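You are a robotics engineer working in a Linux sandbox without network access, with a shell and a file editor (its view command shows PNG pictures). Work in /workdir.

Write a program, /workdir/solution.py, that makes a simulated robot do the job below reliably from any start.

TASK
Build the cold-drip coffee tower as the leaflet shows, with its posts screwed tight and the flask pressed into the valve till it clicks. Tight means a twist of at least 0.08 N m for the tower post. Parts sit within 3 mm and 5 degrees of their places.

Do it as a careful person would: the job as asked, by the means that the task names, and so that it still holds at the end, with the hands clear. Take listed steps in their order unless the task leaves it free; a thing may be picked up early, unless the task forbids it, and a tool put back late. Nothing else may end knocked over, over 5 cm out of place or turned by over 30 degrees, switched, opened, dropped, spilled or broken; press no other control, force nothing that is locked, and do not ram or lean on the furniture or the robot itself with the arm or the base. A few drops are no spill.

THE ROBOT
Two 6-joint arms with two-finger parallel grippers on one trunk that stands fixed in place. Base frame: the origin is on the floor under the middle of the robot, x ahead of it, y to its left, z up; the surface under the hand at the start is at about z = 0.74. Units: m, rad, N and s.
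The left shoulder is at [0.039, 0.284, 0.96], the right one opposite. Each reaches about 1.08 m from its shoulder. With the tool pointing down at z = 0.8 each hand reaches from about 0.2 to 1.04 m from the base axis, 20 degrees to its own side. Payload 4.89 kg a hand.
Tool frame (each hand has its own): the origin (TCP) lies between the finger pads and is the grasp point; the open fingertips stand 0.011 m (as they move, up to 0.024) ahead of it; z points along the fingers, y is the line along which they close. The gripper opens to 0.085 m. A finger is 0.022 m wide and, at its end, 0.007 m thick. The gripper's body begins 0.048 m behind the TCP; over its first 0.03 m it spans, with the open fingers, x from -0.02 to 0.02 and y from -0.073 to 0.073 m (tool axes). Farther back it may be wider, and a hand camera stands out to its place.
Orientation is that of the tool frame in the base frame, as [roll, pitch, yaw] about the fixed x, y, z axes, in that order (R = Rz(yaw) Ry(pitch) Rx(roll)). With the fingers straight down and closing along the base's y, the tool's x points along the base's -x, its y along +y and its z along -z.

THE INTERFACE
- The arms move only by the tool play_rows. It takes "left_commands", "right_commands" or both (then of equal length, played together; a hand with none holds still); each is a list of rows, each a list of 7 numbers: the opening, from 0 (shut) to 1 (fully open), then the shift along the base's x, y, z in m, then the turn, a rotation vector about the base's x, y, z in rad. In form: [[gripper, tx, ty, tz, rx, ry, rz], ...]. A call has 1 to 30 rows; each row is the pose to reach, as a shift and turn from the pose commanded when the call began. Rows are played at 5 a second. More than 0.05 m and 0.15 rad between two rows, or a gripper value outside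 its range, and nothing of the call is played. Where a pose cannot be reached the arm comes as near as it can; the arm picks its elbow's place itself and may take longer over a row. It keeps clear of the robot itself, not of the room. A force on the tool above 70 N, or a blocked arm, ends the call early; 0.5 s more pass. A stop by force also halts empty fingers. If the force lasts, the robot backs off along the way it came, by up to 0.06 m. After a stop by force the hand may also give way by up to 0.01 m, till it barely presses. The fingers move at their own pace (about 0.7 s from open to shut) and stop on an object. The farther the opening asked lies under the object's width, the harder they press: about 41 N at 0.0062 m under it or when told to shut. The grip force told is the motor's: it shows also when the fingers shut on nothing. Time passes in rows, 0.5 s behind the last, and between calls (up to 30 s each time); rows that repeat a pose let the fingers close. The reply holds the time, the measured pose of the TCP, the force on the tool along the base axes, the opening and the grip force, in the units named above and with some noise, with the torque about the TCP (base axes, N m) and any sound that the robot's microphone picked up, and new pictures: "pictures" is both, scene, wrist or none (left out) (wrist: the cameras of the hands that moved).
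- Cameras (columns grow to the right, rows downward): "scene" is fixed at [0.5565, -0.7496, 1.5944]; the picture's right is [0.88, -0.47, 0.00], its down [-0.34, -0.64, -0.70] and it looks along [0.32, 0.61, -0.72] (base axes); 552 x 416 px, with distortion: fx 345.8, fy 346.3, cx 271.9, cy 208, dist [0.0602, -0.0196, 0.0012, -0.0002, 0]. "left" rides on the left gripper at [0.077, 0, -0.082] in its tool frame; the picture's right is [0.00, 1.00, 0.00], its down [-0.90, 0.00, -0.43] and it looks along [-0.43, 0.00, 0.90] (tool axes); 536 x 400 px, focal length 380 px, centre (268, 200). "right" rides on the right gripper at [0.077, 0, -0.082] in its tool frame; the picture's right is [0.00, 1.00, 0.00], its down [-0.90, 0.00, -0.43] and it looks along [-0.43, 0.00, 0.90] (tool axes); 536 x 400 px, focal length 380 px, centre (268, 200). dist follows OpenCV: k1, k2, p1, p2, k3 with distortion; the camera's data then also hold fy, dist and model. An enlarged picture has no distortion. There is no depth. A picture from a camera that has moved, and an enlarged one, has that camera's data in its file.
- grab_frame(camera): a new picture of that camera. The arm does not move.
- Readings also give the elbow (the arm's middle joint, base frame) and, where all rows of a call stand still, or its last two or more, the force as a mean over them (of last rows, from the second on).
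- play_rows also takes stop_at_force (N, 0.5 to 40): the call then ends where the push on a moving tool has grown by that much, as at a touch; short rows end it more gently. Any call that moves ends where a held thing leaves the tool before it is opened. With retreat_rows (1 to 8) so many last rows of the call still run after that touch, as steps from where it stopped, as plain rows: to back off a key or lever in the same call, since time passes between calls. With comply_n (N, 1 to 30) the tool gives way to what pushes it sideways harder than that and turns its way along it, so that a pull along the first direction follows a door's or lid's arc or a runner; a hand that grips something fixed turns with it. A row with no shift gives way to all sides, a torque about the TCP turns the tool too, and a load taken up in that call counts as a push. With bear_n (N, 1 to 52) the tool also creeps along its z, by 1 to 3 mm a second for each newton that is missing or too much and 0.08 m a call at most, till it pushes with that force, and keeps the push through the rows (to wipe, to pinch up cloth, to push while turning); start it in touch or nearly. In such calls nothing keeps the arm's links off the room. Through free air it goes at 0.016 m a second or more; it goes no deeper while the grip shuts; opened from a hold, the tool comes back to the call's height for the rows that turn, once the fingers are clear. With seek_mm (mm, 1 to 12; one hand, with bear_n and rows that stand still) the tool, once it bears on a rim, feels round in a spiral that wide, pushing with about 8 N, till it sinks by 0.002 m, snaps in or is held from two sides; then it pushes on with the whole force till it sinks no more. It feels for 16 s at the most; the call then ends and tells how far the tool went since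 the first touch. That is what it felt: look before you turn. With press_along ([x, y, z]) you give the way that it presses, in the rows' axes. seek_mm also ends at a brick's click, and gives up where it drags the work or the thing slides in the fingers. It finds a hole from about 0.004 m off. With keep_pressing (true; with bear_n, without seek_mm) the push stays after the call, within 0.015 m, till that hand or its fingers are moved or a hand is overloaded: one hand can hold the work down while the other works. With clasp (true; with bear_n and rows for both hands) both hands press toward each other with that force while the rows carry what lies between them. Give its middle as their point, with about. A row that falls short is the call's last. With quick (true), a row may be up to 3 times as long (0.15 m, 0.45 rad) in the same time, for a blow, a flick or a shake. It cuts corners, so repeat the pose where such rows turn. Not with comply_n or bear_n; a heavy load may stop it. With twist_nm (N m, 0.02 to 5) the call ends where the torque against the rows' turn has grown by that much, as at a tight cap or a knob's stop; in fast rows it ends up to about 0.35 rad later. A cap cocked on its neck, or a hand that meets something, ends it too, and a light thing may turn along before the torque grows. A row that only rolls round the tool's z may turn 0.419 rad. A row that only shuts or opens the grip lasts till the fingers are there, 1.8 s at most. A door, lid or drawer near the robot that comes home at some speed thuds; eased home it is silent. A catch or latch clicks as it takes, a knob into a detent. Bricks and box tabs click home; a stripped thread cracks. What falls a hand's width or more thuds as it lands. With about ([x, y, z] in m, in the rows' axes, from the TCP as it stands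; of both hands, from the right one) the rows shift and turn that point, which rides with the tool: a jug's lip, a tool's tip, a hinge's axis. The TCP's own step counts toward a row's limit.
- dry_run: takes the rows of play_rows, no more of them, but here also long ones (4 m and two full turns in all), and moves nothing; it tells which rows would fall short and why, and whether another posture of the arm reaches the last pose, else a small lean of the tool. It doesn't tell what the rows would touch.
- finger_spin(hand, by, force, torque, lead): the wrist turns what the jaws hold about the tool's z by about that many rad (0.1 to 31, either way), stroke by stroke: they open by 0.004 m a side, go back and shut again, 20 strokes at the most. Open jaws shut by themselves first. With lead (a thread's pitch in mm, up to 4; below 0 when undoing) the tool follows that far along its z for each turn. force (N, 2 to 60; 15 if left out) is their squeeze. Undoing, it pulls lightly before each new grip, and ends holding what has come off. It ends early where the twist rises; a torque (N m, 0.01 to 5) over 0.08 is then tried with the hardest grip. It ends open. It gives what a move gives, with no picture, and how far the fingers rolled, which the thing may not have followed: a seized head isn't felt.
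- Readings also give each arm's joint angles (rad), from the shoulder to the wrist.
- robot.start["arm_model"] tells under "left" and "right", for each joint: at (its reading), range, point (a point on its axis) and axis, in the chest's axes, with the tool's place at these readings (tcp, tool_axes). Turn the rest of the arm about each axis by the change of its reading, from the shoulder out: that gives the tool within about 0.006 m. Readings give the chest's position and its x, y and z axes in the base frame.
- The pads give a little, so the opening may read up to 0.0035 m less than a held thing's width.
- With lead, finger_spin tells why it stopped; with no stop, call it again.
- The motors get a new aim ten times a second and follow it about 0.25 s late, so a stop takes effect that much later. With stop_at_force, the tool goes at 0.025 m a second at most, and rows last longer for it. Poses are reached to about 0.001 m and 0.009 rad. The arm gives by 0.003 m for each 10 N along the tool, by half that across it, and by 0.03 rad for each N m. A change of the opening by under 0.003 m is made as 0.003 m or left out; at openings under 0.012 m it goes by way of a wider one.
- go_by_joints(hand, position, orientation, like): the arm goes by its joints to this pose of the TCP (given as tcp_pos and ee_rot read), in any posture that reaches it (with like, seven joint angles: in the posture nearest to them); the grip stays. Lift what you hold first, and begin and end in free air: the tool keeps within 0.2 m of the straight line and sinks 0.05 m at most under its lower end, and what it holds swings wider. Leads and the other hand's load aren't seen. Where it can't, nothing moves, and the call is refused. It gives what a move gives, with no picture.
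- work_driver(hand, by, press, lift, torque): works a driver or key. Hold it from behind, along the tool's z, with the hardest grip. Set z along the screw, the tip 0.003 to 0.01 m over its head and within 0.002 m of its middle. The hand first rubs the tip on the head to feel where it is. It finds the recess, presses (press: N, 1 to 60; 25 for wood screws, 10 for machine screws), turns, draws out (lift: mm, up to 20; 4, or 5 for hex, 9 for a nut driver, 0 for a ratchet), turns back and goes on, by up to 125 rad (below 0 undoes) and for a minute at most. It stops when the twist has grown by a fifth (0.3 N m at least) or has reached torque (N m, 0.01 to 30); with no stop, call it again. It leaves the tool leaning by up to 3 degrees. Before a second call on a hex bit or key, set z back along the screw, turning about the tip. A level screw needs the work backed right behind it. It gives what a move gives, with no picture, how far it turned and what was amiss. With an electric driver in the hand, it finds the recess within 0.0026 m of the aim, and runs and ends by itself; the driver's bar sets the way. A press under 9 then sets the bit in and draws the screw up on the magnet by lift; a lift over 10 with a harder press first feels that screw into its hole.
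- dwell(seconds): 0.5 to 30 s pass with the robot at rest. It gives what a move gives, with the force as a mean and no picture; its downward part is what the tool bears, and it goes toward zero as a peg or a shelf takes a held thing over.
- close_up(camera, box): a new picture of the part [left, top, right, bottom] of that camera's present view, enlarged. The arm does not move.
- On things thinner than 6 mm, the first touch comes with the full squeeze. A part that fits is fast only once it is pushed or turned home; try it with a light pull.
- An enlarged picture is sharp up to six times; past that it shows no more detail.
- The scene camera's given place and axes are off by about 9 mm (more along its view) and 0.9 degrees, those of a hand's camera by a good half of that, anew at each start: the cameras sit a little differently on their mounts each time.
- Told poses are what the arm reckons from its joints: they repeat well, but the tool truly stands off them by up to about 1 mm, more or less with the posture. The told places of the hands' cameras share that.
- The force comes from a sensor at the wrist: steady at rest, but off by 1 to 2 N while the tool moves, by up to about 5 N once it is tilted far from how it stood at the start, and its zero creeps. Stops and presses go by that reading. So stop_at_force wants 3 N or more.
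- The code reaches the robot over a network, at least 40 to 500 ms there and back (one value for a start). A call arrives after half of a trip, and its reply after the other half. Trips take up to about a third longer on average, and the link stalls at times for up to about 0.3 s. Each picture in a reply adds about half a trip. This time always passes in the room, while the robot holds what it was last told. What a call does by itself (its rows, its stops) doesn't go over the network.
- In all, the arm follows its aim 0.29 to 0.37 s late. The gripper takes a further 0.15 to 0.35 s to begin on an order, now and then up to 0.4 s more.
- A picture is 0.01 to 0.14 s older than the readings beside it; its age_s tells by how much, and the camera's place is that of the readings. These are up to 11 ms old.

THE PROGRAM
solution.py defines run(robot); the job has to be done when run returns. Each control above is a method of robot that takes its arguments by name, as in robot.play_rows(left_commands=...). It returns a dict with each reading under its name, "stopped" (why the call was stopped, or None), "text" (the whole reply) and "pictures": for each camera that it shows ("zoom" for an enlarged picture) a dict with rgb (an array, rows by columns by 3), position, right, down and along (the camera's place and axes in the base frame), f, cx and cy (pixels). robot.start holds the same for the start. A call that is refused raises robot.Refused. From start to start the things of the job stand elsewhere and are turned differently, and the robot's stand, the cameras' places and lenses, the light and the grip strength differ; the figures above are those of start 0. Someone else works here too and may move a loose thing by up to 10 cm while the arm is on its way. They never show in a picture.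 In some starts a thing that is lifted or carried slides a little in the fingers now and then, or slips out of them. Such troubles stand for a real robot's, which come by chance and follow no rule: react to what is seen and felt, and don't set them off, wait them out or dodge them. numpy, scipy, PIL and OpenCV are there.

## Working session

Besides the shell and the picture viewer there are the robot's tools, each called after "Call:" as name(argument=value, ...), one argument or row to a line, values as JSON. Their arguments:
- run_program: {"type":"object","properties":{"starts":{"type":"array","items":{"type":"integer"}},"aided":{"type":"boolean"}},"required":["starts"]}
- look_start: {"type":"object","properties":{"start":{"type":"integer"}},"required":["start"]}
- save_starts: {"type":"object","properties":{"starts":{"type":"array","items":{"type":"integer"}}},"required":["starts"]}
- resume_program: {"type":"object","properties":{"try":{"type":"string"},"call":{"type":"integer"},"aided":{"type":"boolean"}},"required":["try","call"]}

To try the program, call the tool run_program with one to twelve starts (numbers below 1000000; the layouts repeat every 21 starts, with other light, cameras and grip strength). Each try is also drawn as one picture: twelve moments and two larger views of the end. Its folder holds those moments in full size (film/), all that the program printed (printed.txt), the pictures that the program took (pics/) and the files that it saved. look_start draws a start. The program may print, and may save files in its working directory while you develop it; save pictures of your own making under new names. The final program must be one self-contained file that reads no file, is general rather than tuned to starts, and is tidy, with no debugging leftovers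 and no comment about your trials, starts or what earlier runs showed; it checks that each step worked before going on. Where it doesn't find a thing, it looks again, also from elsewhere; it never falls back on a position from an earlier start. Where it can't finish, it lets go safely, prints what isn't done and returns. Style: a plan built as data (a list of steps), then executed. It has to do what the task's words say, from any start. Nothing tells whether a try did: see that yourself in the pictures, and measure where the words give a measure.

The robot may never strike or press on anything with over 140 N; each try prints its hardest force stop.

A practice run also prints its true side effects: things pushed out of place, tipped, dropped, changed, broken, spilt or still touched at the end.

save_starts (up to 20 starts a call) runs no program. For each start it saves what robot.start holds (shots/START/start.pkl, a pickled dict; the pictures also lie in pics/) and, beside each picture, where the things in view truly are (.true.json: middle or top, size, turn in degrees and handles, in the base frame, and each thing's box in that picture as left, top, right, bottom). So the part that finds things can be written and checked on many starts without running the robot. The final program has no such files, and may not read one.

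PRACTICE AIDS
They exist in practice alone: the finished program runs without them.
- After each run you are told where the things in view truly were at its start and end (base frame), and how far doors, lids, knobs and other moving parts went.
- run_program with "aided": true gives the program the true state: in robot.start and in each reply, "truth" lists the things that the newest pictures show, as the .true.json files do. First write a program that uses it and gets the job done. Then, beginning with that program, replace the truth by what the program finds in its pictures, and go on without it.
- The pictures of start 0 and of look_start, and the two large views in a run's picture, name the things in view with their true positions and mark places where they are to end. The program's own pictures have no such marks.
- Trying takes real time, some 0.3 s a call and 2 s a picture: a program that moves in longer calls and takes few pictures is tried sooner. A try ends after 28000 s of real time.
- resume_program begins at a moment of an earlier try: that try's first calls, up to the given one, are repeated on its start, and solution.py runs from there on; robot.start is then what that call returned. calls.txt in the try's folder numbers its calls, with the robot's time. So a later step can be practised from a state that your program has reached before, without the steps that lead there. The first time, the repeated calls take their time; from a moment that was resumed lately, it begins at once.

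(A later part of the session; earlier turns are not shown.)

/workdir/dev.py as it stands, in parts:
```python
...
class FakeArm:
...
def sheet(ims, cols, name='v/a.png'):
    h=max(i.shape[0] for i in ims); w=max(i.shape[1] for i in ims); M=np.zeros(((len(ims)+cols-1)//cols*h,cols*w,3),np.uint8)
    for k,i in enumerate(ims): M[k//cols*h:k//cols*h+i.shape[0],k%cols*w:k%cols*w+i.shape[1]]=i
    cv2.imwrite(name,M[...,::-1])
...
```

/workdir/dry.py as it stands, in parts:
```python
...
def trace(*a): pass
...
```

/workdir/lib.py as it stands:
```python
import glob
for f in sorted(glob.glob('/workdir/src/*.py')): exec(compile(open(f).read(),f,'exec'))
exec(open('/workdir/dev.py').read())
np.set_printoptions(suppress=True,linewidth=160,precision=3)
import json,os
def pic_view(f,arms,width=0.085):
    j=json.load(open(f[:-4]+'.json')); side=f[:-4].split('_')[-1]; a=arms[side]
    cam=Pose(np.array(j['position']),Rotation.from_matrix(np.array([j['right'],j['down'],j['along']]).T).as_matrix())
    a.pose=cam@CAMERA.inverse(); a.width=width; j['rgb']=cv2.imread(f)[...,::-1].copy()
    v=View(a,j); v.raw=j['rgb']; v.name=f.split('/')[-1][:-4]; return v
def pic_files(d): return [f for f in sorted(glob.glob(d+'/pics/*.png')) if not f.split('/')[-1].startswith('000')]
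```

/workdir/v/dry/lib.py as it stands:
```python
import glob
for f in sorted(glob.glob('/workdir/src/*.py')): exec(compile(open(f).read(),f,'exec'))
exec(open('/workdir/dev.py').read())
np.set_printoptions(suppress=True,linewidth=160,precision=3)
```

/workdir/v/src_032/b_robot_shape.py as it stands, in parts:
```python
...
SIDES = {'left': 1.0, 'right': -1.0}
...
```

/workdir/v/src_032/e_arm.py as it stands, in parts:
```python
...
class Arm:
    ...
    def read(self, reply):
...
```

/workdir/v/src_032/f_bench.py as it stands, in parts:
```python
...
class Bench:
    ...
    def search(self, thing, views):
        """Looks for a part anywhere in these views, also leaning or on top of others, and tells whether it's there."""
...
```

```bash
cd /workdir; cat src/a* src/b*
```

```text
"""Builds the cold-drip coffee tower of the leaflet with two arms and their hand cameras."""
import heapq
from collections import Counter
from contextlib import suppress
from dataclasses import dataclass, field, replace
from functools import cache, cached_property
from itertools import chain, islice, product

import cv2
import numpy as np
from scipy.ndimage import gaussian_filter1d, map_coordinates
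from scipy.optimize import least_squares
from scipy.spatial.transform import Rotation, Slerp

# ---------------------------------------------------------------- frames

MM = 0.001
TABLE = 0.74
UP = np.array([0.0, 0.0, 1.0])
FINGERS_DOWN = np.diag([-1.0, 1.0, -1.0])
norm = np.linalg.norm


class Trouble(Exception):
    """A step did not go as planned."""


def turn(vector):
    return Rotation.from_rotvec(vector).as_matrix()


def turn_of(matrix):
    return Rotation.from_matrix(matrix).as_rotvec()


def yawed(angle):
    return turn(np.multiply.outer(angle, UP))


def pitched(angle):
    return turn(np.multiply.outer(angle, [0.0, -1.0, 0.0]))


def level(angle):
    return np.array([np.cos(angle), np.sin(angle), 0.0])


def bearing(vector):
    return np.arctan2(vector[1], vector[0])


def wrapped(angle, period=2 * np.pi):
    return (angle + period / 2) % period - period / 2


def combinations(*ranges):
    return [grid.ravel() for grid in np.meshgrid(*ranges)]


def swing(start, end):
    """The smallest rotation that takes one unit vector to another."""
    axis = np.cross(start, end)
    if norm(axis) < 1e-9:
        return np.eye(3) if start @ end > 0 else turn([np.pi, 0, 0])
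    return turn(axis / norm(axis) * np.arctan2(norm(axis), start @ end))


@dataclass
class Pose:
    """A place and an orientation, or a stack of them."""
    p: np.ndarray
    R: np.ndarray = field(default_factory=lambda: np.eye(3))

    def __matmul__(self, other):
        return Pose(self.p + np.einsum('...ij,...j->...i', self.R, other.p), self.R @ other.R)

    def __getitem__(self, index):
        return Pose(self.p[index], self.R[index])

    def inverse(self):
        back = np.swapaxes(self.R, -1, -2)
        return Pose(-np.einsum('...ij,...j->...i', back, self.p), back)

    def shifted(self, by):
        return Pose(self.p + by, self.R)

    def spun(self, angles):
        """Turned about its own z."""
        return self @ Pose(np.zeros(np.shape(angles) + (3,)), yawed(angles))

    def place(self, points):
        return np.asarray(points) @ np.swapaxes(self.R, -1, -2) + (self.p if self.p.ndim == 1 else self.p[:, None])

    @property
    def axis(self):
        return self.R[..., 2]

    @property
    def yaw(self):
        return bearing(self.R[:, 0])

    @property
    def tilt(self):
        return np.arccos(np.clip(self.R[2, 2], -1, 1))


def stacked(poses):
    return Pose(np.array([pose.p for pose in poses]), np.array([pose.R for pose in poses]))


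# ---------------------------------------------------------------- the robot's shape and reach

SIDES = {'left': 1.0, 'right': -1.0}
SHOULDER = np.array([0.06, -0.42, 0.96])
UPPER_ARM, FOREARM, WRIST_ASIDE, WRIST_LINK, TOOL_LENGTH = 0.425, 0.392, 0.134, 0.100, 0.242
JOINT_LOW = np.array([-2.5, -1.2, 0.30, -0.9, 0.50, -2.88])
JOINT_HIGH = np.array([2.5, 1.8, 2.62, 4.6, 2.64, 2.88])
FULL_OPENING = 0.085
CAMERA = Pose(np.array([0.077, 0.0, -0.082]), pitched(np.arcsin(0.43)) @ yawed(np.pi / 2))
LINK_RADII = np.array([0.058] * 4 + [0.066] + [0.041] * 7)


def shoulder(side):
    return SHOULDER * [1, -SIDES[side], 1]


def posture(side, tools):
    """Joint angles (nan where out of reach) and the middles of the spheres that make up the links."""
    mirror = np.array([1.0, -SIDES[side], 1.0])
    R = tools.R * np.outer(mirror, mirror)
    z = R[:, :, 2]
    wrist = tools.p * mirror - TOOL_LENGTH * z - SHOULDER
    with np.errstate(invalid='ignore'):
        pan = np.arctan2(wrist[:, 1], wrist[:, 0]) - np.arcsin(WRIST_ASIDE / np.hypot(wrist[:, 0], wrist[:, 1]))
        ahead = np.stack([np.cos(pan), np.sin(pan), 0 * pan], 1)
        aside = np.cross(UP, ahead)
        pitch = np.arctan2((z * ahead).sum(1), -z[:, 2])
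        link = np.cos(pitch)[:, None] * ahead + np.sin(pitch)[:, None] * UP
        knuckle = wrist - WRIST_LINK * link
        out, high = (knuckle * ahead).sum(1), knuckle[:, 2]
        bend = np.arccos((out ** 2 + high ** 2 - UPPER_ARM ** 2 - FOREARM ** 2) / (2 * UPPER_ARM * FOREARM))
        lean = np.arctan2(out, high) - np.arctan2(FOREARM * np.sin(bend), UPPER_ARM + FOREARM * np.cos(bend))
        joints = np.stack([pan, lean, bend, lean + bend + pitch, np.arccos(np.clip((z * aside).sum(1), -1, 1)),
                           np.arctan2((link * R[:, :, 1]).sum(1), -(link * R[:, :, 0]).sum(1))], 1)
    elbow = UPPER_ARM * (np.sin(lean)[:, None] * ahead + np.cos(lean)[:, None] * UP) + 0.007 * aside
    end = knuckle - 0.127 * aside
    middles = [end + share * (elbow - end) for share in (0.12, 0.26, 0.42, 0.6)]
    middles += [end + offset * aside for offset in (0, 0.035, 0.07)]
    middles += [knuckle + offset * link for offset in (-0.025, 0.015, 0.055)] + [wrist, wrist - 0.025 * z]
    return joints, (np.stack(middles, 1) + SHOULDER) * mirror


def joint_slack(joints):
    return np.nan_to_num(np.minimum(joints - JOINT_LOW, JOINT_HIGH - joints).min(1), nan=-1.0)


def fingertip(opening):
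    """How far the fingertips stand ahead of the tool's origin."""
    return np.sqrt(0.05715 ** 2 - (opening / 2 - 0.0057) ** 2) - 0.0327


def hand_spheres(opening, closing=0.0):
    """Rows of x, y, z and radius in the tool's frame, with the fingers as long as they get in closing by so much."""
    half, tip = opening / 2 / MM, fingertip(opening - closing) / MM
    spheres = [(0, 0, z, 39) for z in (-135, -160, -190, -215)]
    spheres += [(0, y, z, 18) for y, z in ((0, -66), (-24, -88), (24, -88))] + [(0, y, -84, 12) for y in (-43, 43)]
    spheres += [(28 * np.cos(a), 28 * np.sin(a), -114, 10) for a in np.arange(0.4, 6.3, 0.785)]
    spheres += [(-46, y, z, 10) for y in (-10, 10) for z in (-92, -115)]
    spheres += [(80, 0, -103, 20), (55, 0, -116, 8)]
    for sign in (-1, 1):
        spheres += [(x, sign * (half + 3.5), tip - 3.5, 3.8) for x in (-7.5, 7.5)]
        spheres += [(x, sign * (half + 7), tip - back, 7) for x in (-4, 4) for back in (14, 30)]
        spheres += [(x, sign * (half + 10), tip - 46, 9) for x in (-8, 8)]
        low, high = np.array([half + 28, tip - 52]), np.array([58 + half / 7, -68 - half / 2.2])
        inner = np.linspace([12.7, -77], [half + 7, tip - 45], 4)
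        spheres += [(x, sign * y, z, 8) for y, z in (low, (low + high) / 2, high) for x in (-7, 7)]
        spheres += [(x, sign * y, z, 8) for y, z in inner[1:3] for x in (-11, 11)]
        y, z = (low + high + inner[0] + inner[3]) / 4
        spheres.append((0, sign * y, z, 12))
    return np.array(spheres, float) * MM


def padded(spheres, margin):
    """The hand with a margin around all that lies behind its pads."""
    return spheres + np.outer(spheres[:, 2] < -0.02, [0, 0, 0, margin])


def depth_outside(points, drums, far=0.1):
    """Distance of points from the nearest of some cylinders (rows of middle, axis, radius and half length), up to far."""
    flat = np.ascontiguousarray(points.reshape(-1, 3).T, np.float32)
    aside = drums[:, :3] - drums[:, :3].clip(flat.min(1, initial=9), flat.max(1, initial=-9))
    near = drums[norm(aside, axis=1) < far + norm(drums[:, 6:], axis=1)]
    middles, axes, radii, half_lengths = np.split(np.float32(near), [3, 6, 7], 1)
    along = axes @ flat - (middles * axes).sum(1, keepdims=True)
    squared = -2 * middles @ flat + (flat ** 2).sum(0) + (middles ** 2).sum(1, keepdims=True)
    out, over = np.sqrt(np.abs(squared - along ** 2)) - radii, np.abs(along) - half_lengths
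    depth = np.sqrt(np.maximum(out, 0) ** 2 + np.maximum(over, 0) ** 2) + np.minimum(np.maximum(out, over), 0)
    return depth.min(0, initial=far).reshape(points.shape[:-1])


@dataclass
class Space:
    """What an arm has to keep clear of, and the spheres that ride with its tool."""
    side: str
    drums: np.ndarray
    spheres: np.ndarray

    def clearance(self, tools):
        """The smallest gap at each of the poses; -1 where the arm can't take the pose."""
        joints, links = posture(self.side, tools)
        gaps = np.full(len(joints), -1.0)
        radii = np.r_[self.spheres[:, 3], LINK_RADII]
        usable = np.flatnonzero(joint_slack(joints) > 0)
        for part in np.array_split(usable, len(usable) // 40 + 1):
            hand = tools[part].place(self.spheres[:, :3])
            depth = np.hstack([np.minimum(depth_outside(points, self.drums), points[..., 2] - TABLE)
                               for points in (hand, links[part])])
            own = norm(hand[:, :, None] - links[part, None, :5], axis=-1) - self.spheres[:, 3:] - LINK_RADII[:5]
            gaps[part] = np.minimum((depth - radii).min(1), own.min((1, 2)))
        return gaps


# ---------------------------------------------------------------- routes

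ROOMY = 0.025


def straight(start, end, step=0.01):
    count = int(max(norm(end.p - start.p) / step, norm(turn_of(end.R @ start.R.T)) / 0.1)) + 2
    share = np.linspace(0, 1, count)[:, None]
    return Pose(start.p + share * (end.p - start.p), turn(share * turn_of(end.R @ start.R.T)) @ start.R)


def turnings(side, ends, loaded):
    """Pairs of turns that together take the tool from one end to the other. A load stays upright if it can."""
    change, joints = ends.R[1] @ ends.R[0].T, posture(side, ends)[0]
    natural = SIDES[side] * np.nan_to_num(np.diff(joints[:, 5] - joints[:, 0])[0])

    def twists(rotation, axis):
        angles = turn_of(rotation) @ axis + 2 * np.pi * np.arange(-1, 2)
        return np.outer(sorted(angles, key=lambda angle: abs(angle - natural)), axis)

    lean, swivel = turn_of(swing(change.T @ UP, UP)), turn_of(swing(*ends.axis))
    upright = [(lean, twist) for twist in twists(change @ turn(-lean), UP)]
    rolling = twists(turn(-swivel) @ change, -ends.axis[0])[0], swivel
    if not loaded:
        return [rolling, upright[0]]
    return [upright[0], rolling, upright[1]] if norm(lean) > 1 else upright[:1]


def find_route(space, start, goal, risk=None):
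    """A clear chain of tool poses. With a load, the risk tells how much each place counts for a metre of the way."""
    ends = stacked([start, goal])
    for turns in turnings(space.side, ends, bool(risk)):
        route = Roadmap(space, ends, turns).route(risk)
        if route:
            return route
    raise Trouble('no clear way for the %s arm' % space.side)


class Roadmap:
    """Ways between two tool poses. A state is the tool's place and the share of the turns that is done."""

    def __init__(self, space, ends, turns):
        self.space, self.ends, self.turns = space, ends, turns
        self.scale = np.array([1, 1, 1, 0.08 * norm(turns, axis=1).sum()])
        self.end_gaps, self.room = space.clearance(ends), ROOMY

    def poses(self, states):
        first, second = (turn(states[:, 3:] * whole) for whole in self.turns)
        return Pose(states[:, :3], second @ first @ self.ends.R[0])

    def is_clear(self, states):
        need = np.full(len(states), self.room)
        for end, gap in zip(self.ends.p, self.end_gaps):
            need = np.minimum(need, max(gap - 0.002, -0.004) + 0.2 * norm(states[:, :3] - end, axis=1))
        return self.space.clearance(self.poses(states)) >= need

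    def between(self, a, b):
        count = int(max(norm(b[:3] - a[:3]) / 0.012, abs(b[3] - a[3]) * self.scale[3] / 0.008)) + 1
        return np.linspace(a, b, count + 1)[1:]

    def is_open(self, a, b):
        return self.is_clear(self.between(a, b)).all()

    def waypoints(self, spread, random):
        """States above the two ends and the line between them, and all around."""
        low, high = self.ends.p.min(0), self.ends.p.max(0)
        line = [[*place[:2], low[2] + rise, share] for place in np.linspace(*self.ends.p, 6) for share in (0, 0.5, 1)
                for rise in (0, 0.04, 0.1, 0.2, high[2] - low[2] + 0.03, high[2] - low[2] + 0.15)]
        cloud = random.uniform([*(low - spread), -0.2], [*(high + spread), 1.2], (250, 4))
        cloud[:, 2:] = cloud[:, 2:].clip([low[2], 0], [np.inf, 1])
        states = np.vstack([line, cloud[(cloud[:, 0] > 0.42) & (cloud[:, 0] < max(0.95, high[0]))]])
        return states[self.is_clear(states)][:200]

    def way_through(self, states, risk, longest):
        """The states along the cheapest way from the first to the second by links up to that long, if there is one."""
        weights = risk(states[:, :3]) if risk else np.ones(len(states))
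        lengths = norm((states[:, None] - states) * self.scale, axis=-1)
        costs = np.where(lengths < longest, lengths * (weights[:, None] + weights) / 2 + 0.02, np.inf)
        way = cheapest_chain(costs, lambda i, j: self.is_open(states[i], states[j]))
        return [states[0], *chain(*(self.between(states[i], states[j]) for i, j in zip(way, way[1:])))] if way else []

    def route(self, risk):
        """Finds a way by short links, and then cuts its corners."""
        ends, random = np.c_[self.ends.p, [0, 1]], np.random.default_rng(0)
        if not risk and self.is_open(*ends):
            return self.poses(np.vstack([ends[0], self.between(*ends)]))
        for spread, self.room in ((0.08, ROOMY), (0.2, ROOMY), (0.1, 0.012), (0.3, 0.007)):
            way = self.way_through(np.vstack([ends, self.waypoints(spread, random)]), risk, 0.25)
            if way:
                return self.poses(np.array(self.way_through(np.vstack([ends, *way[3:-3:3]]), risk, np.inf) or way))
        return None


def cheapest_chain(costs, is_open, budget=1200):
    """A* from node 0 to node 1 over all links, which are only checked when they are needed."""
    to_go = costs[:, 1] * (np.arange(len(costs)) != 1)
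    for _ in range(8):
        to_go = (costs + to_go).min(1).clip(None, to_go)
    queue, came_from = [(0.0, 0.0, 0, None)], {}
    while queue and budget:
        _, so_far, node, before = heapq.heappop(queue)
        if node in came_from:
            continue
        if before is not None:
            budget -= 1
            if not is_open(before, node):
                continue
        came_from[node] = before
        if node == 1:
            way = [1]
            while way[0]:
                way.insert(0, came_from[way[0]])
            return way
        for other in set(np.flatnonzero(costs[node] + to_go < np.inf)) - set(came_from):
            total = so_far + costs[node, other]
            heapq.heappush(queue, (total + 1.2 * to_go[other], total, other, node))
    return None
```

```bash
cd /workdir; export OMP_NUM_THREADS=1; grep -h "SLID" runs/029*/log.txt runs/031*/log.txt runs/024*/log.txt | cut -c1-80; cat > v/t48.py <<'E'
import sys; exec(open('lib.py').read())
arms={s:FakeArm(s) for s in SIDES}
d='runs/032_start48/pics/'
v0=pic_view(d+'102_left.png',arms)
V=[pic_view(d+'%d_left.png'%n,arms,0.013) for n in (106,110,115)]
for v in V: print(v.tool.p,np.degrees(np.pi-v.tool.tilt))
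ims=[cv2.resize(v.raw[::-1,::-1][0:200,168:368],None,fx=2,fy=2,interpolation=cv2.INTER_CUBIC) for v in V]
ims=[(255*(i/255.)**0.6).astype(np.uint8) for i in ims]
sheet(ims,3)
E
rm -f v/a.png; python3 v/t48.py
```

```text
1111/97   hold 0.76 SLID 5.36 tilt 5.75
203/45   hold 0.45 SLID 43.51 tilt 12.06
208/46   hold 0.66 SLID 54.82 tilt 76.95
210/47   hold 0.58 SLID 2.62 tilt 12.31
471/65   hold 0.84 SLID 12.62 tilt 4.08
503/77   hold 0.31 SLID 27.19 tilt 9.11
554/81   hold 0.39 SLID 19.92 tilt 7.43
640/82   hold 0.49 SLID 2.02 tilt 0.96
680/87   hold 0.60 SLID 0.50 tilt 0.39
128/36   hold 0.74 SLID 0.35 tilt 0.12
366/78   hold 0.92 SLID 5.48 tilt 3.11
481/98   hold 0.60 SLID 1.12 tilt 0.47
427/108   hold 0.74 SLID 6.80 tilt 0.11
190/59   hold 0.53 SLID 6.23 tilt 0.41
98/38   hold 0.83 SLID 0.68 tilt 0.28
505/131   hold 0.51 SLID 1.94 tilt 1.11
306/93   hold 0.92 SLID 3.26 tilt 1.96
529/144   hold 0.59 SLID 1.51 tilt 0.19
433/111   hold 0.93 SLID 2.11 tilt 1.35
545/137   hold 0.70 SLID 0.89 tilt 1.48
177/43   SLID [-0.8 8.2 1.7] [-0.0 -5.7 -0.0]
238/54   SLID [0.6 -1.5 -2.4] [0.0 -2.0 0.0]
227/53   SLID [1.2 -0.5 -0.7] [0.0 -0.2 0.0]
354/74   SLID [-1.7 -1.1 2.4] [-0.0 -0.1 -0.0]
423/86   SLID [0.0 0.0 -15.9] [-0.0 0.0 -0.0]
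241/54   SLID [0.7 -0.2 -2.9] [0.0 -2.4 0.0]
297/67   SLID [-0.0 -0.0 -1.7] [0.0 0.0 0.0]
438/87   SLID [0.0 -0.0 -21.3] [-0.0 -0.0 -0.0]
61/23   SLID [-0.0 -0.0 2.1] [0.0 0.0 -0.0]
472/89   SLID [-0.0 -0.0 -3.5] [-0.0 0.0 -0.0]
[0.944 0.326 1.011] 34.89245996108205
[ 0.644 -0.065  1.105] 34.89234661033341
[0.943 0.326 1.066] 35.22636797768906
```

View /workdir/v/a.png

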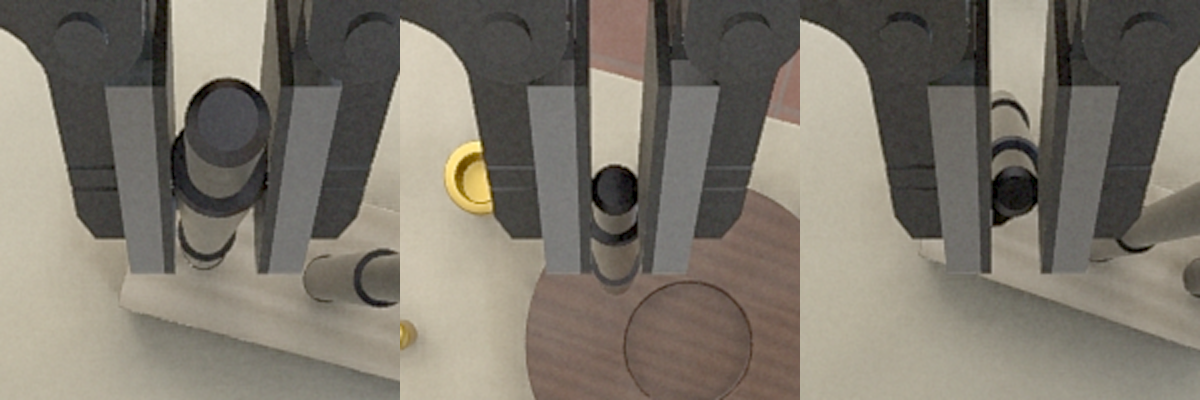

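```bash
cd /workdir; cat > v/pr.py <<'E'
import re,glob,numpy as np,pickle,sys
np.set_printoptions(suppress=True,precision=1,linewidth=170)
for d in sorted(glob.glob('runs/029_*')+glob.glob('runs/031_*')):
    L=open(d+'/log.txt').read().split('\n'); P=[l for l in L if '  press [' in l]
    if not P: continue
    n=[int(l.split('/')[0]) for l in P]; vn=int(P[0].split('/')[1].split()[0])
    V=pickle.load(open(d+'/view%03d.pkl'%vn,'rb')); z=V['R'][:,2]
    T={int(l.split()[0]):l for l in open(d+'/trace.txt') if l[0]!=' '}
    def arrs(l): return [np.array(x.split(),float) for x in re.findall(r'\[([-\d. e]+)\]',l)]
    A=[arrs(T[k]) for k in range(n[0]-1,n[-1]+1)]
    cmd=np.cumsum([a[0] for a in A[1:]],0); p=np.array([a[1] for a in A]); F=np.array([a[2] for a in A])
    k=[i for i,l in enumerate(P) if 'snap' in l]
    low=[l for l in L if l.startswith('%d/'%(n[0]-1)) and 'lower' in l]
    print(d[5:],'axis',(z*100).round(),'n',len(P),'cmd',cmd[-1],'moved',p[-1]-p[0],'F0',F[0],'F',F[-1],'click',k and (k[0],F[k[0]][2],F[k[0]+1][2],round(cmd[k[0]][2],1)),low[0].split('[')[1].split(']')[0] if low else '')
E
python3 v/pr.py; grep -A1 -E "^(49[4-9]|50[0-9]|51[0-8]) " runs/031_start28/trace.txt | grep -v "^--" | cut -c1-190
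```

```text
029_start10 axis [ 15.  40. -90.] n 16 cmd [  0.6   0.2 -20.8] moved [ 0.1 -0.3 -5. ] F0 [0.2 1.6 3.6] F [-0.9  1.6 32.3] click (8, np.float64(21.2), np.float64(22.4), np.float64(-11.7)) -0.0 0.0 1.2
029_start13 axis [ 15.  40. -90.] n 12 cmd [ -0.1   0.3 -15.6] moved [-0.3 -0.4 -1.6] F0 [0.8 0.2 1.5] F [ 1.2  1.2 26.8] click (7, np.float64(15.6), np.float64(17.9), np.float64(-10.4)) -0.3 0.2 1.2
029_start15 axis [ 15.  39. -91.] n 15 cmd [ -0.3  -0.3 -19.5] moved [-1.3 -0.5 -3.8] F0 [-0.4  1.3  1.7] F [-1.7  1.  30. ] click (8, np.float64(19.5), np.float64(21.7), np.float64(-11.7)) 0.7 -0.4 1.4
029_start16 axis [ 78. -25. -57.] n 13 cmd [  0.2  -0.3 -16.9] moved [-1.7 -0.1 -1.6] F0 [0.  0.8 0.8] F [ 1.7  0.  28.1] click (8, np.float64(18.6), np.float64(19.7), np.float64(-11.7)) -0.2 -0.2 5.1
029_start18 axis [ 16.  38. -91.] n 15 cmd [  0.    0.  -19.5] moved [-1.2 -0.1 -4.5] F0 [-1.   1.2  2.2] F [-0.6  1.  28.9] click (10, np.float64(18.2), np.float64(20.7), np.float64(-14.3)) -0.3 -0.8 1.2
029_start19 axis [ 78. -21. -59.] n 12 cmd [  0.    0.2 -15.6] moved [-2.1  0.4 -2. ] F0 [1.1 1.4 0.1] F [ 1.8  1.3 26.6] click (7, np.float64(15.0), np.float64(17.2), np.float64(-10.4)) -0.5 0.7 3.0
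029_start22 axis [ 16.  40. -90.] n 12 cmd [  0.3  -0.3 -15.6] moved [-0.6 -1.1 -1.6] F0 [ 0.3 -0.2  4. ] F [ 0.2  0.2 28.6] click (7, np.float64(17.3), np.float64(20.0), np.float64(-10.4)) 0.4 1.9 1.2
029_start23 axis [ 79.  45. -42.] n 13 cmd [  0.3   0.2 -16.9] moved [-1.8 -0.3 -1.8] F0 [0.8 0.4 2. ] F [ 2.7  0.2 29.3] click (8, np.float64(18.5), np.float64(20.2), np.float64(-11.7)) -0.3 0.0 3.4
029_start38 axis [ 11.  40. -91.] n 15 cmd [ -0.1   0.8 -19.5] moved [-0.1 -0.1 -4.9] F0 [ 0.6 -0.5  2.4] F [ 0.2  0.2 29.8] click (8, np.float64(20.2), np.float64(19.9), np.float64(-11.7)) -0.3 -0.4 1.3
031_start21 axis [  7.  42. -90.] n 13 cmd [ -0.    0.5 -16.9] moved [-0.2  0.  -1.5] F0 [ 0.7 -0.4  2.4] F [ 1.3  0.2 28.9] click (8, np.float64(18.8), np.float64(20.9), np.float64(-11.7)) 0.1 -0.1 5.3
031_start24 axis [ 77. -29. -57.] n 12 cmd [  0.6   0.1 -15.6] moved [-1.5 -0.4 -1.4] F0 [-1.2 -3.4  0.4] F [ 0.4 -4.3 27.2] click (7, np.float64(15.9), np.float64(18.1), np.float64(-10.4)) 1.0 0.3 -0.4
031_start26 axis [ 11.  41. -91.] n 16 cmd [  0.3   0.3 -20.8] moved [-0.8 -0.5 -4.9] F0 [-0.6  1.3  5.3] F [-1.3  1.2 32.3] click (10, np.float64(22.2), np.float64(22.2), np.float64(-14.3)) -0.6 0.2 1.3
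031_start28 axis [ 10.  41. -91.] n 15 cmd [  0.2   0.8 -19.5] moved [-0.2 -0.3 -4.3] F0 [-0.8  0.   2.8] F [-0.5 -0.7 29.7] click (8, np.float64(20.4), np.float64(21.4), np.float64(-11.7)) -0.3 -0.1 1.4
031_start30 axis [ 90.  -9. -43.] n 12 cmd [ -0.1   0.2 -15.6] moved [-1.6  0.5 -1.8] F0 [-0.9 -2.1  2.2] F [-0.7 -1.8 28.6] click (7, np.float64(17.5), np.float64(19.6), np.float64(-10.4)) 0.1 -0.0 3.0
031_start31 axis [ 13.  40. -91.] n 14 cmd [  0.6   0.7 -18.2] moved [-0.2 -0.7 -3.3] F0 [-0.9 -0.7  0.7] F [ 0.1  0.8 27. ] click (8, np.float64(16.8), np.float64(19.0), np.float64(-11.7)) -0.7 0.9 1.4
031_start33 axis [  0.  58. -82.] n 16 cmd [  0.7  -0.8 -20.8] moved [-0.2 -1.  -5.8] F0 [-0.9  0.8  2.6] F [ 0.1  0.5 31.2] click (8, np.float64(21.8), np.float64(21.8), np.float64(-11.7)) 0.3 0.9 4.9
031_start35 axis [ 16.  40. -90.] n 14 cmd [  0.9   0.2 -18.2] moved [ 0.5  0.1 -4.8] F0 [-0.3 -0.2 -1.3] F [ 1.5  1.1 24. ] click (8, np.float64(15.4), np.float64(15.5), np.float64(-11.7)) -0.5 -0.4 1.5
031_start36 axis [ 15.  40. -90.] n 13 cmd [  0.1  -0.2 -16.9] moved [-0.5 -0.9 -1.7] F0 [-0.1  0.   3.4] F [ 0.9  0.4 30.4] click (8, np.float64(20.4), np.float64(20.9), np.float64(-11.7)) -0.6 0.6 1.2
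494 t1353 r play_r 3 [-0. -0. -1.] p [ 679.8   24.8 1194.8] F [-1.2 -0.6 -1.4] T [0.09, -0.16, -0.1] w46.7 
      off [ 0.1 -0.2  0.1] [0. 0. 0.]
495 t1354 r play_r 3 [ 0.   0.  -9.5] p [ 679.4   25.  1185.1] F [-1.  -0.5 -1.3] T [0.05, -0.1, -0.08] w46.7 
      off [-0.3  0.  -0.1] [0. 0. 0.]
496 t1356 r play_r 3 [-0. -0. -0.] p [ 679.5   25.  1185.1] F [-0.9 -0.5 -1.4] T [0.07, -0.09, -0.09] w46.7 
      off [-0.2  0.  -0.1] [0. 0. 0.]
497 t1358 r play_r 7 [  0.    0.  -12.8] p [ 679.5   25.  1178.7] F [-0.7  0.   0.5] T [-0.01, -0.08, -0.05] w46.7 {'stopped': "stopped in row 7 (right hand): the force on the tool changed b
498 t1359 r play_r 3 [-0. -0. -1.] p [ 679.4   24.9 1178.7] F [-0.8  0.   2.8] T [0.01, -0.1, -0.06] w46.7 
      off [-0.1 -0.1  1. ] [0. 0. 0.]
499 t1360 r play_r 3 [ 0.   0.  -1.3] p [ 679.2   24.7 1178.6] F [-0.9 -0.3  4.4] T [0.05, -0.1, -0.06] w46.7 
      off [-0.3 -0.3  2.2] [0. 0. 0.]
500 t1362 r play_r 3 [ 0.   0.  -1.3] p [ 679.    24.5 1178.6] F [-0.7 -0.2  6.4] T [0.04, -0.06, -0.06] w46.7 
      off [-0.5 -0.5  3.5] [ 1.9 -0.5  1. ]
501 t1363 r play_r 3 [ 0.   0.  -1.3] p [ 679.2   24.4 1178.6] F [-0.5  0.2  7.9] T [0.04, -0.08, -0.06] w46.7 
      off [-0.3 -0.6  4.8] [ 1.7 -1.5  0.5]
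502 t1365 r play_r 3 [ 0.   0.  -1.3] p [ 678.9   24.2 1178.5] F [-0.1  0.5 12. ] T [0.05, -0.08, -0.06] w46.7 
      off [-0.3 -0.2  1.2] [ 1.5 -2.3  0.1]
503 t1366 r play_r 3 [ 0.1  0.1 -1.3] p [ 679.3   24.3 1178.5] F [-1.2  0.2 13.7] T [0.08, -0.04, -0.07] w46.7 
      off [-0.  -0.2  2.5] [ 2.9 -0.6  1.1]
504 t1367 r play_r 3 [-0.1  0.  -1.3] p [ 678.8   24.  1178.4] F [-0.3  0.9 15.8] T [0.1, -0.13, -0.11] w46.7 
      off [-0.5 -0.5  3.7] [ 4.4 -3.   0.1]
505 t1369 r play_r 3 [ 0.   0.1 -1.3] p [ 679.1   24.1 1178.3] F [-1.2  1.2 17.3] T [0.04, -0.12, -0.13] w46.7 
      off [-0.2 -0.5  4.9] [ 6.3 -3.5  0.1]
506 t1370 r play_r 3 [-0.   0.1 -1.3] p [ 679.1   24.6 1178.1] F [-1.  -0.4 20.4] T [0.13, -0.18, -0.11] w46.7 
      off [-0.2 -0.1  6. ] [ 5.4 -7.   0.4]
507 t1372 r play_r 3 [-0.  -0.  -1.3] p [ 679.1   24.4 1177.1] F [ 0.1  1.8 21.4] T [0.06, -0.21, -0.13] w46.7 {'heard': 'snap'}
      off [-0.2 -0.3  6.3] [ 9.  -8.9  2. ]
508 t1373 r play_r 3 [ 0.1  0.1 -1.3] p [ 679.    24.3 1177.1] F [ 0.4  1.8 22.6] T [0.11, -0.23, -0.13] w46.7 
      off [-0.3 -0.6  7.6] [  9.6 -10.9   1.1]
509 t1374 r play_r 3 [ 0.1  0.2 -1.3] p [ 679.4   24.4 1174.6] F [-1.3  0.7 19.9] T [0.11, -0.14, -0.16] w46.7 
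      off [-0.  -0.7  6.4] [ 7.3 -7.5  0.4]
510 t1376 r play_r 3 [-0.1  0.1 -1.3] p [ 679.    24.5 1174.6] F [ 0.3 -0.3 23.1] T [0.05, -0.17, -0.15] w46.7 
      off [-0.4 -0.6  7.7] [  6.6 -10.1  -0.9]
511 t1377 r play_r 3 [ 0.1 -0.  -1.3] p [ 679.3   24.3 1174.5] F [-1.4  0.4 24.4] T [0.08, -0.16, -0.15] w46.7 
      off [-0.2 -0.8  8.9] [ 7.1 -8.4  0. ]
512 t1378 r play_r 3 [-0.1  0.1 -1.3] p [ 679.    24.5 1174.5] F [ 0.6 -0.1 28. ] T [0.06, -0.22, -0.15] w46.7 
      off [-0.4 -0.7 10.2] [  7.7 -14.1  -0.6]
513 t1380 r play_r 3 [ 0.1 -0.  -1.3] p [ 679.2   24.6 1174.4] F [-0.5 -0.7 29.7] T [0.05, -0.18, -0.14] w46.7 
      off [-0.3 -0.6 11.4] [  7.7 -14.1  -0.6]
514 t1381 r play_r 2 [0.  0.  8.9] p [ 679.5   24.8 1174.5] F [-0.7 -0.4 13.5] T [0.09, -0.4, -0.14] w46.7 
      off [ 0.3  0.2 -8.8] [-1.5  2.2  0.9]
515 t1382 r play_r 3 [0.  0.  0.7] p [ 679.5   24.5 1174.3] F [-0.9  0.1 11.8] T [0.15, -0.39, -0.13] w46.7 
      off [ 0.  -0.3 -0.9] [0.5 1.7 0.9]
516 t1385 r play_r 2 [0. 0. 0.] p [ 679.5   24.5 1174.3] F [-1.4 -0.3  0. ] T [0.07, -0.16, -0.13] w56.4 
      off [ 0.  -0.3 -0.9] [0. 0. 0.]
517 t1387 r play_r 8 [ 0.   0.2 82.1] p [ 680.    25.7 1249.6] F [-1.1 -0.1 -0.5] T [0.07, -0.1, -0.11] w56.4 
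      off [ 0.5  0.7 -7.7] [-1.2 15.  -2. ]
518 t1388 r play_r 1 [0. 0. 0.] p [ 680.1   25.7 1249.6] F [-1.6  0.  -0.4] T [0.04, -0.18, -0.14] w56.4 
      off [0.1 0.  0. ] [0. 0. 0.]
```

```bash
cd /workdir; grep -H " confirm " runs/024*/log.txt runs/029*/log.txt runs/031*/log.txt | python3 -c "
import sys,re,collections
D=collections.defaultdict(list)
for l in sys.stdin:
    m=re.search(r'runs/(\S+)/log.txt:(\d+)/(\d+) confirm (.*) \[(.*)\] merit ([\d.]+) ([\d.]+) (\d+)',l)
    if m: D[m[4]].append((float(m[7]),float(m[6]),int(m[8]),m[1],m[3]))
for k,v in D.items():
    ok=sorted(x for x in v if x[1]>0.4); print(k,len(v),len(ok),'lowest support when merit>.4:',[(x[0],x[1]) for x in ok[:7]])
"; python3 - <<'E'
import pickle,glob
for d in ('031_start21','031_start26','031_start28','031_start36','029_start13'):
    f=sorted(glob.glob('/workdir/runs/%s/view*.pkl'%d))[-1]; T=pickle.load(open(f,'rb'))['truth']
    print(d,[(t['name'],t['centre'],t['tilt']) for t in T if t['name'] in('water flask','drip valve')])
E
grep -E "^(45[6-9]|46[0-3]|48[3-9]|490) " runs/031_start28/trace.txt | cut -c1-150
```

```text
post 81 81 lowest support when merit>.4: [(0.54, 0.74), (0.6, 0.73), (0.62, 0.79), (0.63, 0.79), (0.66, 0.8), (0.67, 0.76), (0.67, 0.8)]
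carafe 27 26 lowest support when merit>.4: [(0.19, 0.45), (0.19, 0.48), (0.21, 0.45), (0.21, 0.45), (0.21, 0.47), (0.22, 0.43), (0.22, 0.44)]
funnel 27 27 lowest support when merit>.4: [(0.8, 0.81), (0.85, 0.82), (0.86, 0.84), (0.88, 0.87), (0.9, 0.75), (0.9, 0.89), (0.91, 0.9)]
large holder 32 26 lowest support when merit>.4: [(0.89, 0.93), (0.92, 0.96), (1.0, 1.0), (1.0, 1.0), (1.0, 1.0), (1.0, 1.0), (1.0, 1.0)]
cup 26 26 lowest support when merit>.4: [(0.38, 0.57), (0.45, 0.6), (0.45, 0.62), (0.45, 0.62), (0.45, 0.64), (0.46, 0.63), (0.46, 0.63)]
spreader 26 26 lowest support when merit>.4: [(0.79, 0.78), (0.82, 0.8), (0.83, 0.8), (0.85, 0.89), (0.86, 0.84), (0.86, 0.85), (0.86, 0.89)]
small holder 24 24 lowest support when merit>.4: [(0.69, 0.63), (0.91, 0.9), (0.93, 0.95), (0.93, 0.96), (0.95, 0.97), (0.96, 0.97), (0.96, 0.97)]
finial 72 72 lowest support when merit>.4: [(0.54, 0.51), (0.55, 0.6), (0.56, 0.59), (0.56, 0.69), (0.57, 0.54), (0.57, 0.57), (0.59, 0.69)]
valve 24 24 lowest support when merit>.4: [(0.69, 0.78), (0.75, 0.82), (0.78, 0.84), (0.78, 0.85), (0.8, 0.86), (0.81, 0.79), (0.81, 0.84)]
flask 33 24 lowest support when merit>.4: [(0.17, 0.47), (0.21, 0.42), (0.22, 0.45), (0.23, 0.42), (0.23, 0.44), (0.24, 0.51), (0.25, 0.47)]
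lid 24 24 lowest support when merit>.4: [(0.89, 0.88), (0.93, 0.93), (0.94, 0.94), (0.97, 0.94), (0.97, 0.94), (0.97, 0.94), (0.97, 0.95)]
031_start21 [('drip valve', [0.678, 0.036, 1.043], 0), ('water flask', [0.678, 0.036, 1.112], 0)]
031_start26 [('drip valve', [0.679, 0.034, 1.043], 0), ('water flask', [0.679, 0.034, 1.112], 0)]
031_start28 [('drip valve', [0.681, 0.03, 1.043], 0), ('water flask', [0.681, 0.03, 1.112], 0)]
031_start36 [('drip valve', [0.671, -0.081, 1.043], 0), ('water flask', [0.671, -0.081, 1.112], 0)]
029_start13 [('drip valve', [0.69, -0.055, 1.043], 0), ('water flask', [0.69, -0.055, 1.112], 0)]
456 t1268 r play_r 17 [ 14.6   8.  -78.3] p [ 651.  -474.1  792.5] F [0.6 0.1 1.4] T [-0.06, 0.13, 0.0] w53.7 
457 t1270 r play_r 2 [0. 0. 0.] p [ 651.  -474.2  792.5] F [0.6 0.3 1.3] T [-0.09, 0.07, 0.0] w37.5 
458 t1270 r play_r 1 [0. 0. 0.] p [ 651.  -474.2  792.5] F [ 0.6 -0.1  1.4] T [-0.04, 0.1, 0.01] w37.5 
459 t1272 r play_r 5 [ 0.  0. 32.] p [ 651.2 -474.1  824.3] F [ 0.7  0.5 -1.5] T [-0.07, 0.13, -0.04] w37.5 
460 t1279 r play_r 28 [ 29.6 501.5 325.3] p [ 680.7   27.5 1149.8] F [ 0.5 -0.3 -1.5] T [0.04, 0.08, 0.0] w37.5 
461 t1280 r play_r 1 [0. 0. 0.] p [ 680.8   27.4 1149.9] F [ 0.3 -0.5 -1.6] T [0.06, 0.05, -0.01] w37.5 
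462 t1282 r play_r 2 [ 0.4  0.1 -0.1] p [ 680.7   27.4 1149.9] F [ 0.4 -0.4 -1.7] T [0.06, 0.07, 0.0] w37.5 
463 t1284 r play_r 3 [ 0.  0. -0.] p [ 680.8   27.4 1149.9] F [ 0.  -0.5 -1.5] T [0.06, 0.01, -0.01] w37.5 
483 t1329 r play_r 16 [ 25.6  22.1 -72.5] p [ 735.3 -382.8  874.3] F [-0.6  0.1  0.7] T [-0.04, -0.04, -0.05] w65.1 
484 t1331 r play_r 2 [0. 0. 0.] p [ 735.2 -382.8  874.3] F [-0.2  0.1  0.8] T [-0.05, 0.01, -0.04] w46.7 
485 t1332 r play_r 1 [0. 0. 0.] p [ 735.2 -382.8  874.3] F [-0.4  0.4  1. ] T [-0.08, -0.02, -0.05] w46.7 
486 t1334 r play_r 7 [ 0.  0. 55.] p [ 735.2 -382.6  929. ] F [ 0.  -0.2 -1.9] T [0.08, 0.03, -0.04] w46.7 
487 t1340 r play_r 24 [-55.3 407.4 327.9] p [ 679.5   25.2 1257.3] F [-1.2 -0.5 -0.9] T [0.02, -0.14, -0.1] w46.7 
488 t1341 r play_r 1 [0. 0. 0.] p [ 679.7   25.1 1256.9] F [-0.8 -0.8 -1.1] T [0.08, -0.08, -0.06] w46.7 
489 t1344 r play_r 2 [-0.1 -0.1 -0.4] p [ 679.7   25.1 1256.9] F [-0.9 -0.8 -1.1] T [0.08, -0.09, -0.08] w46.7 
490 t1345 r play_r 3 [ 0.  0. -0.] p [ 679.7   25.1 1256.9] F [-1.  -0.7 -1.1] T [0.07, -0.1, -0.08] w46.7 
```

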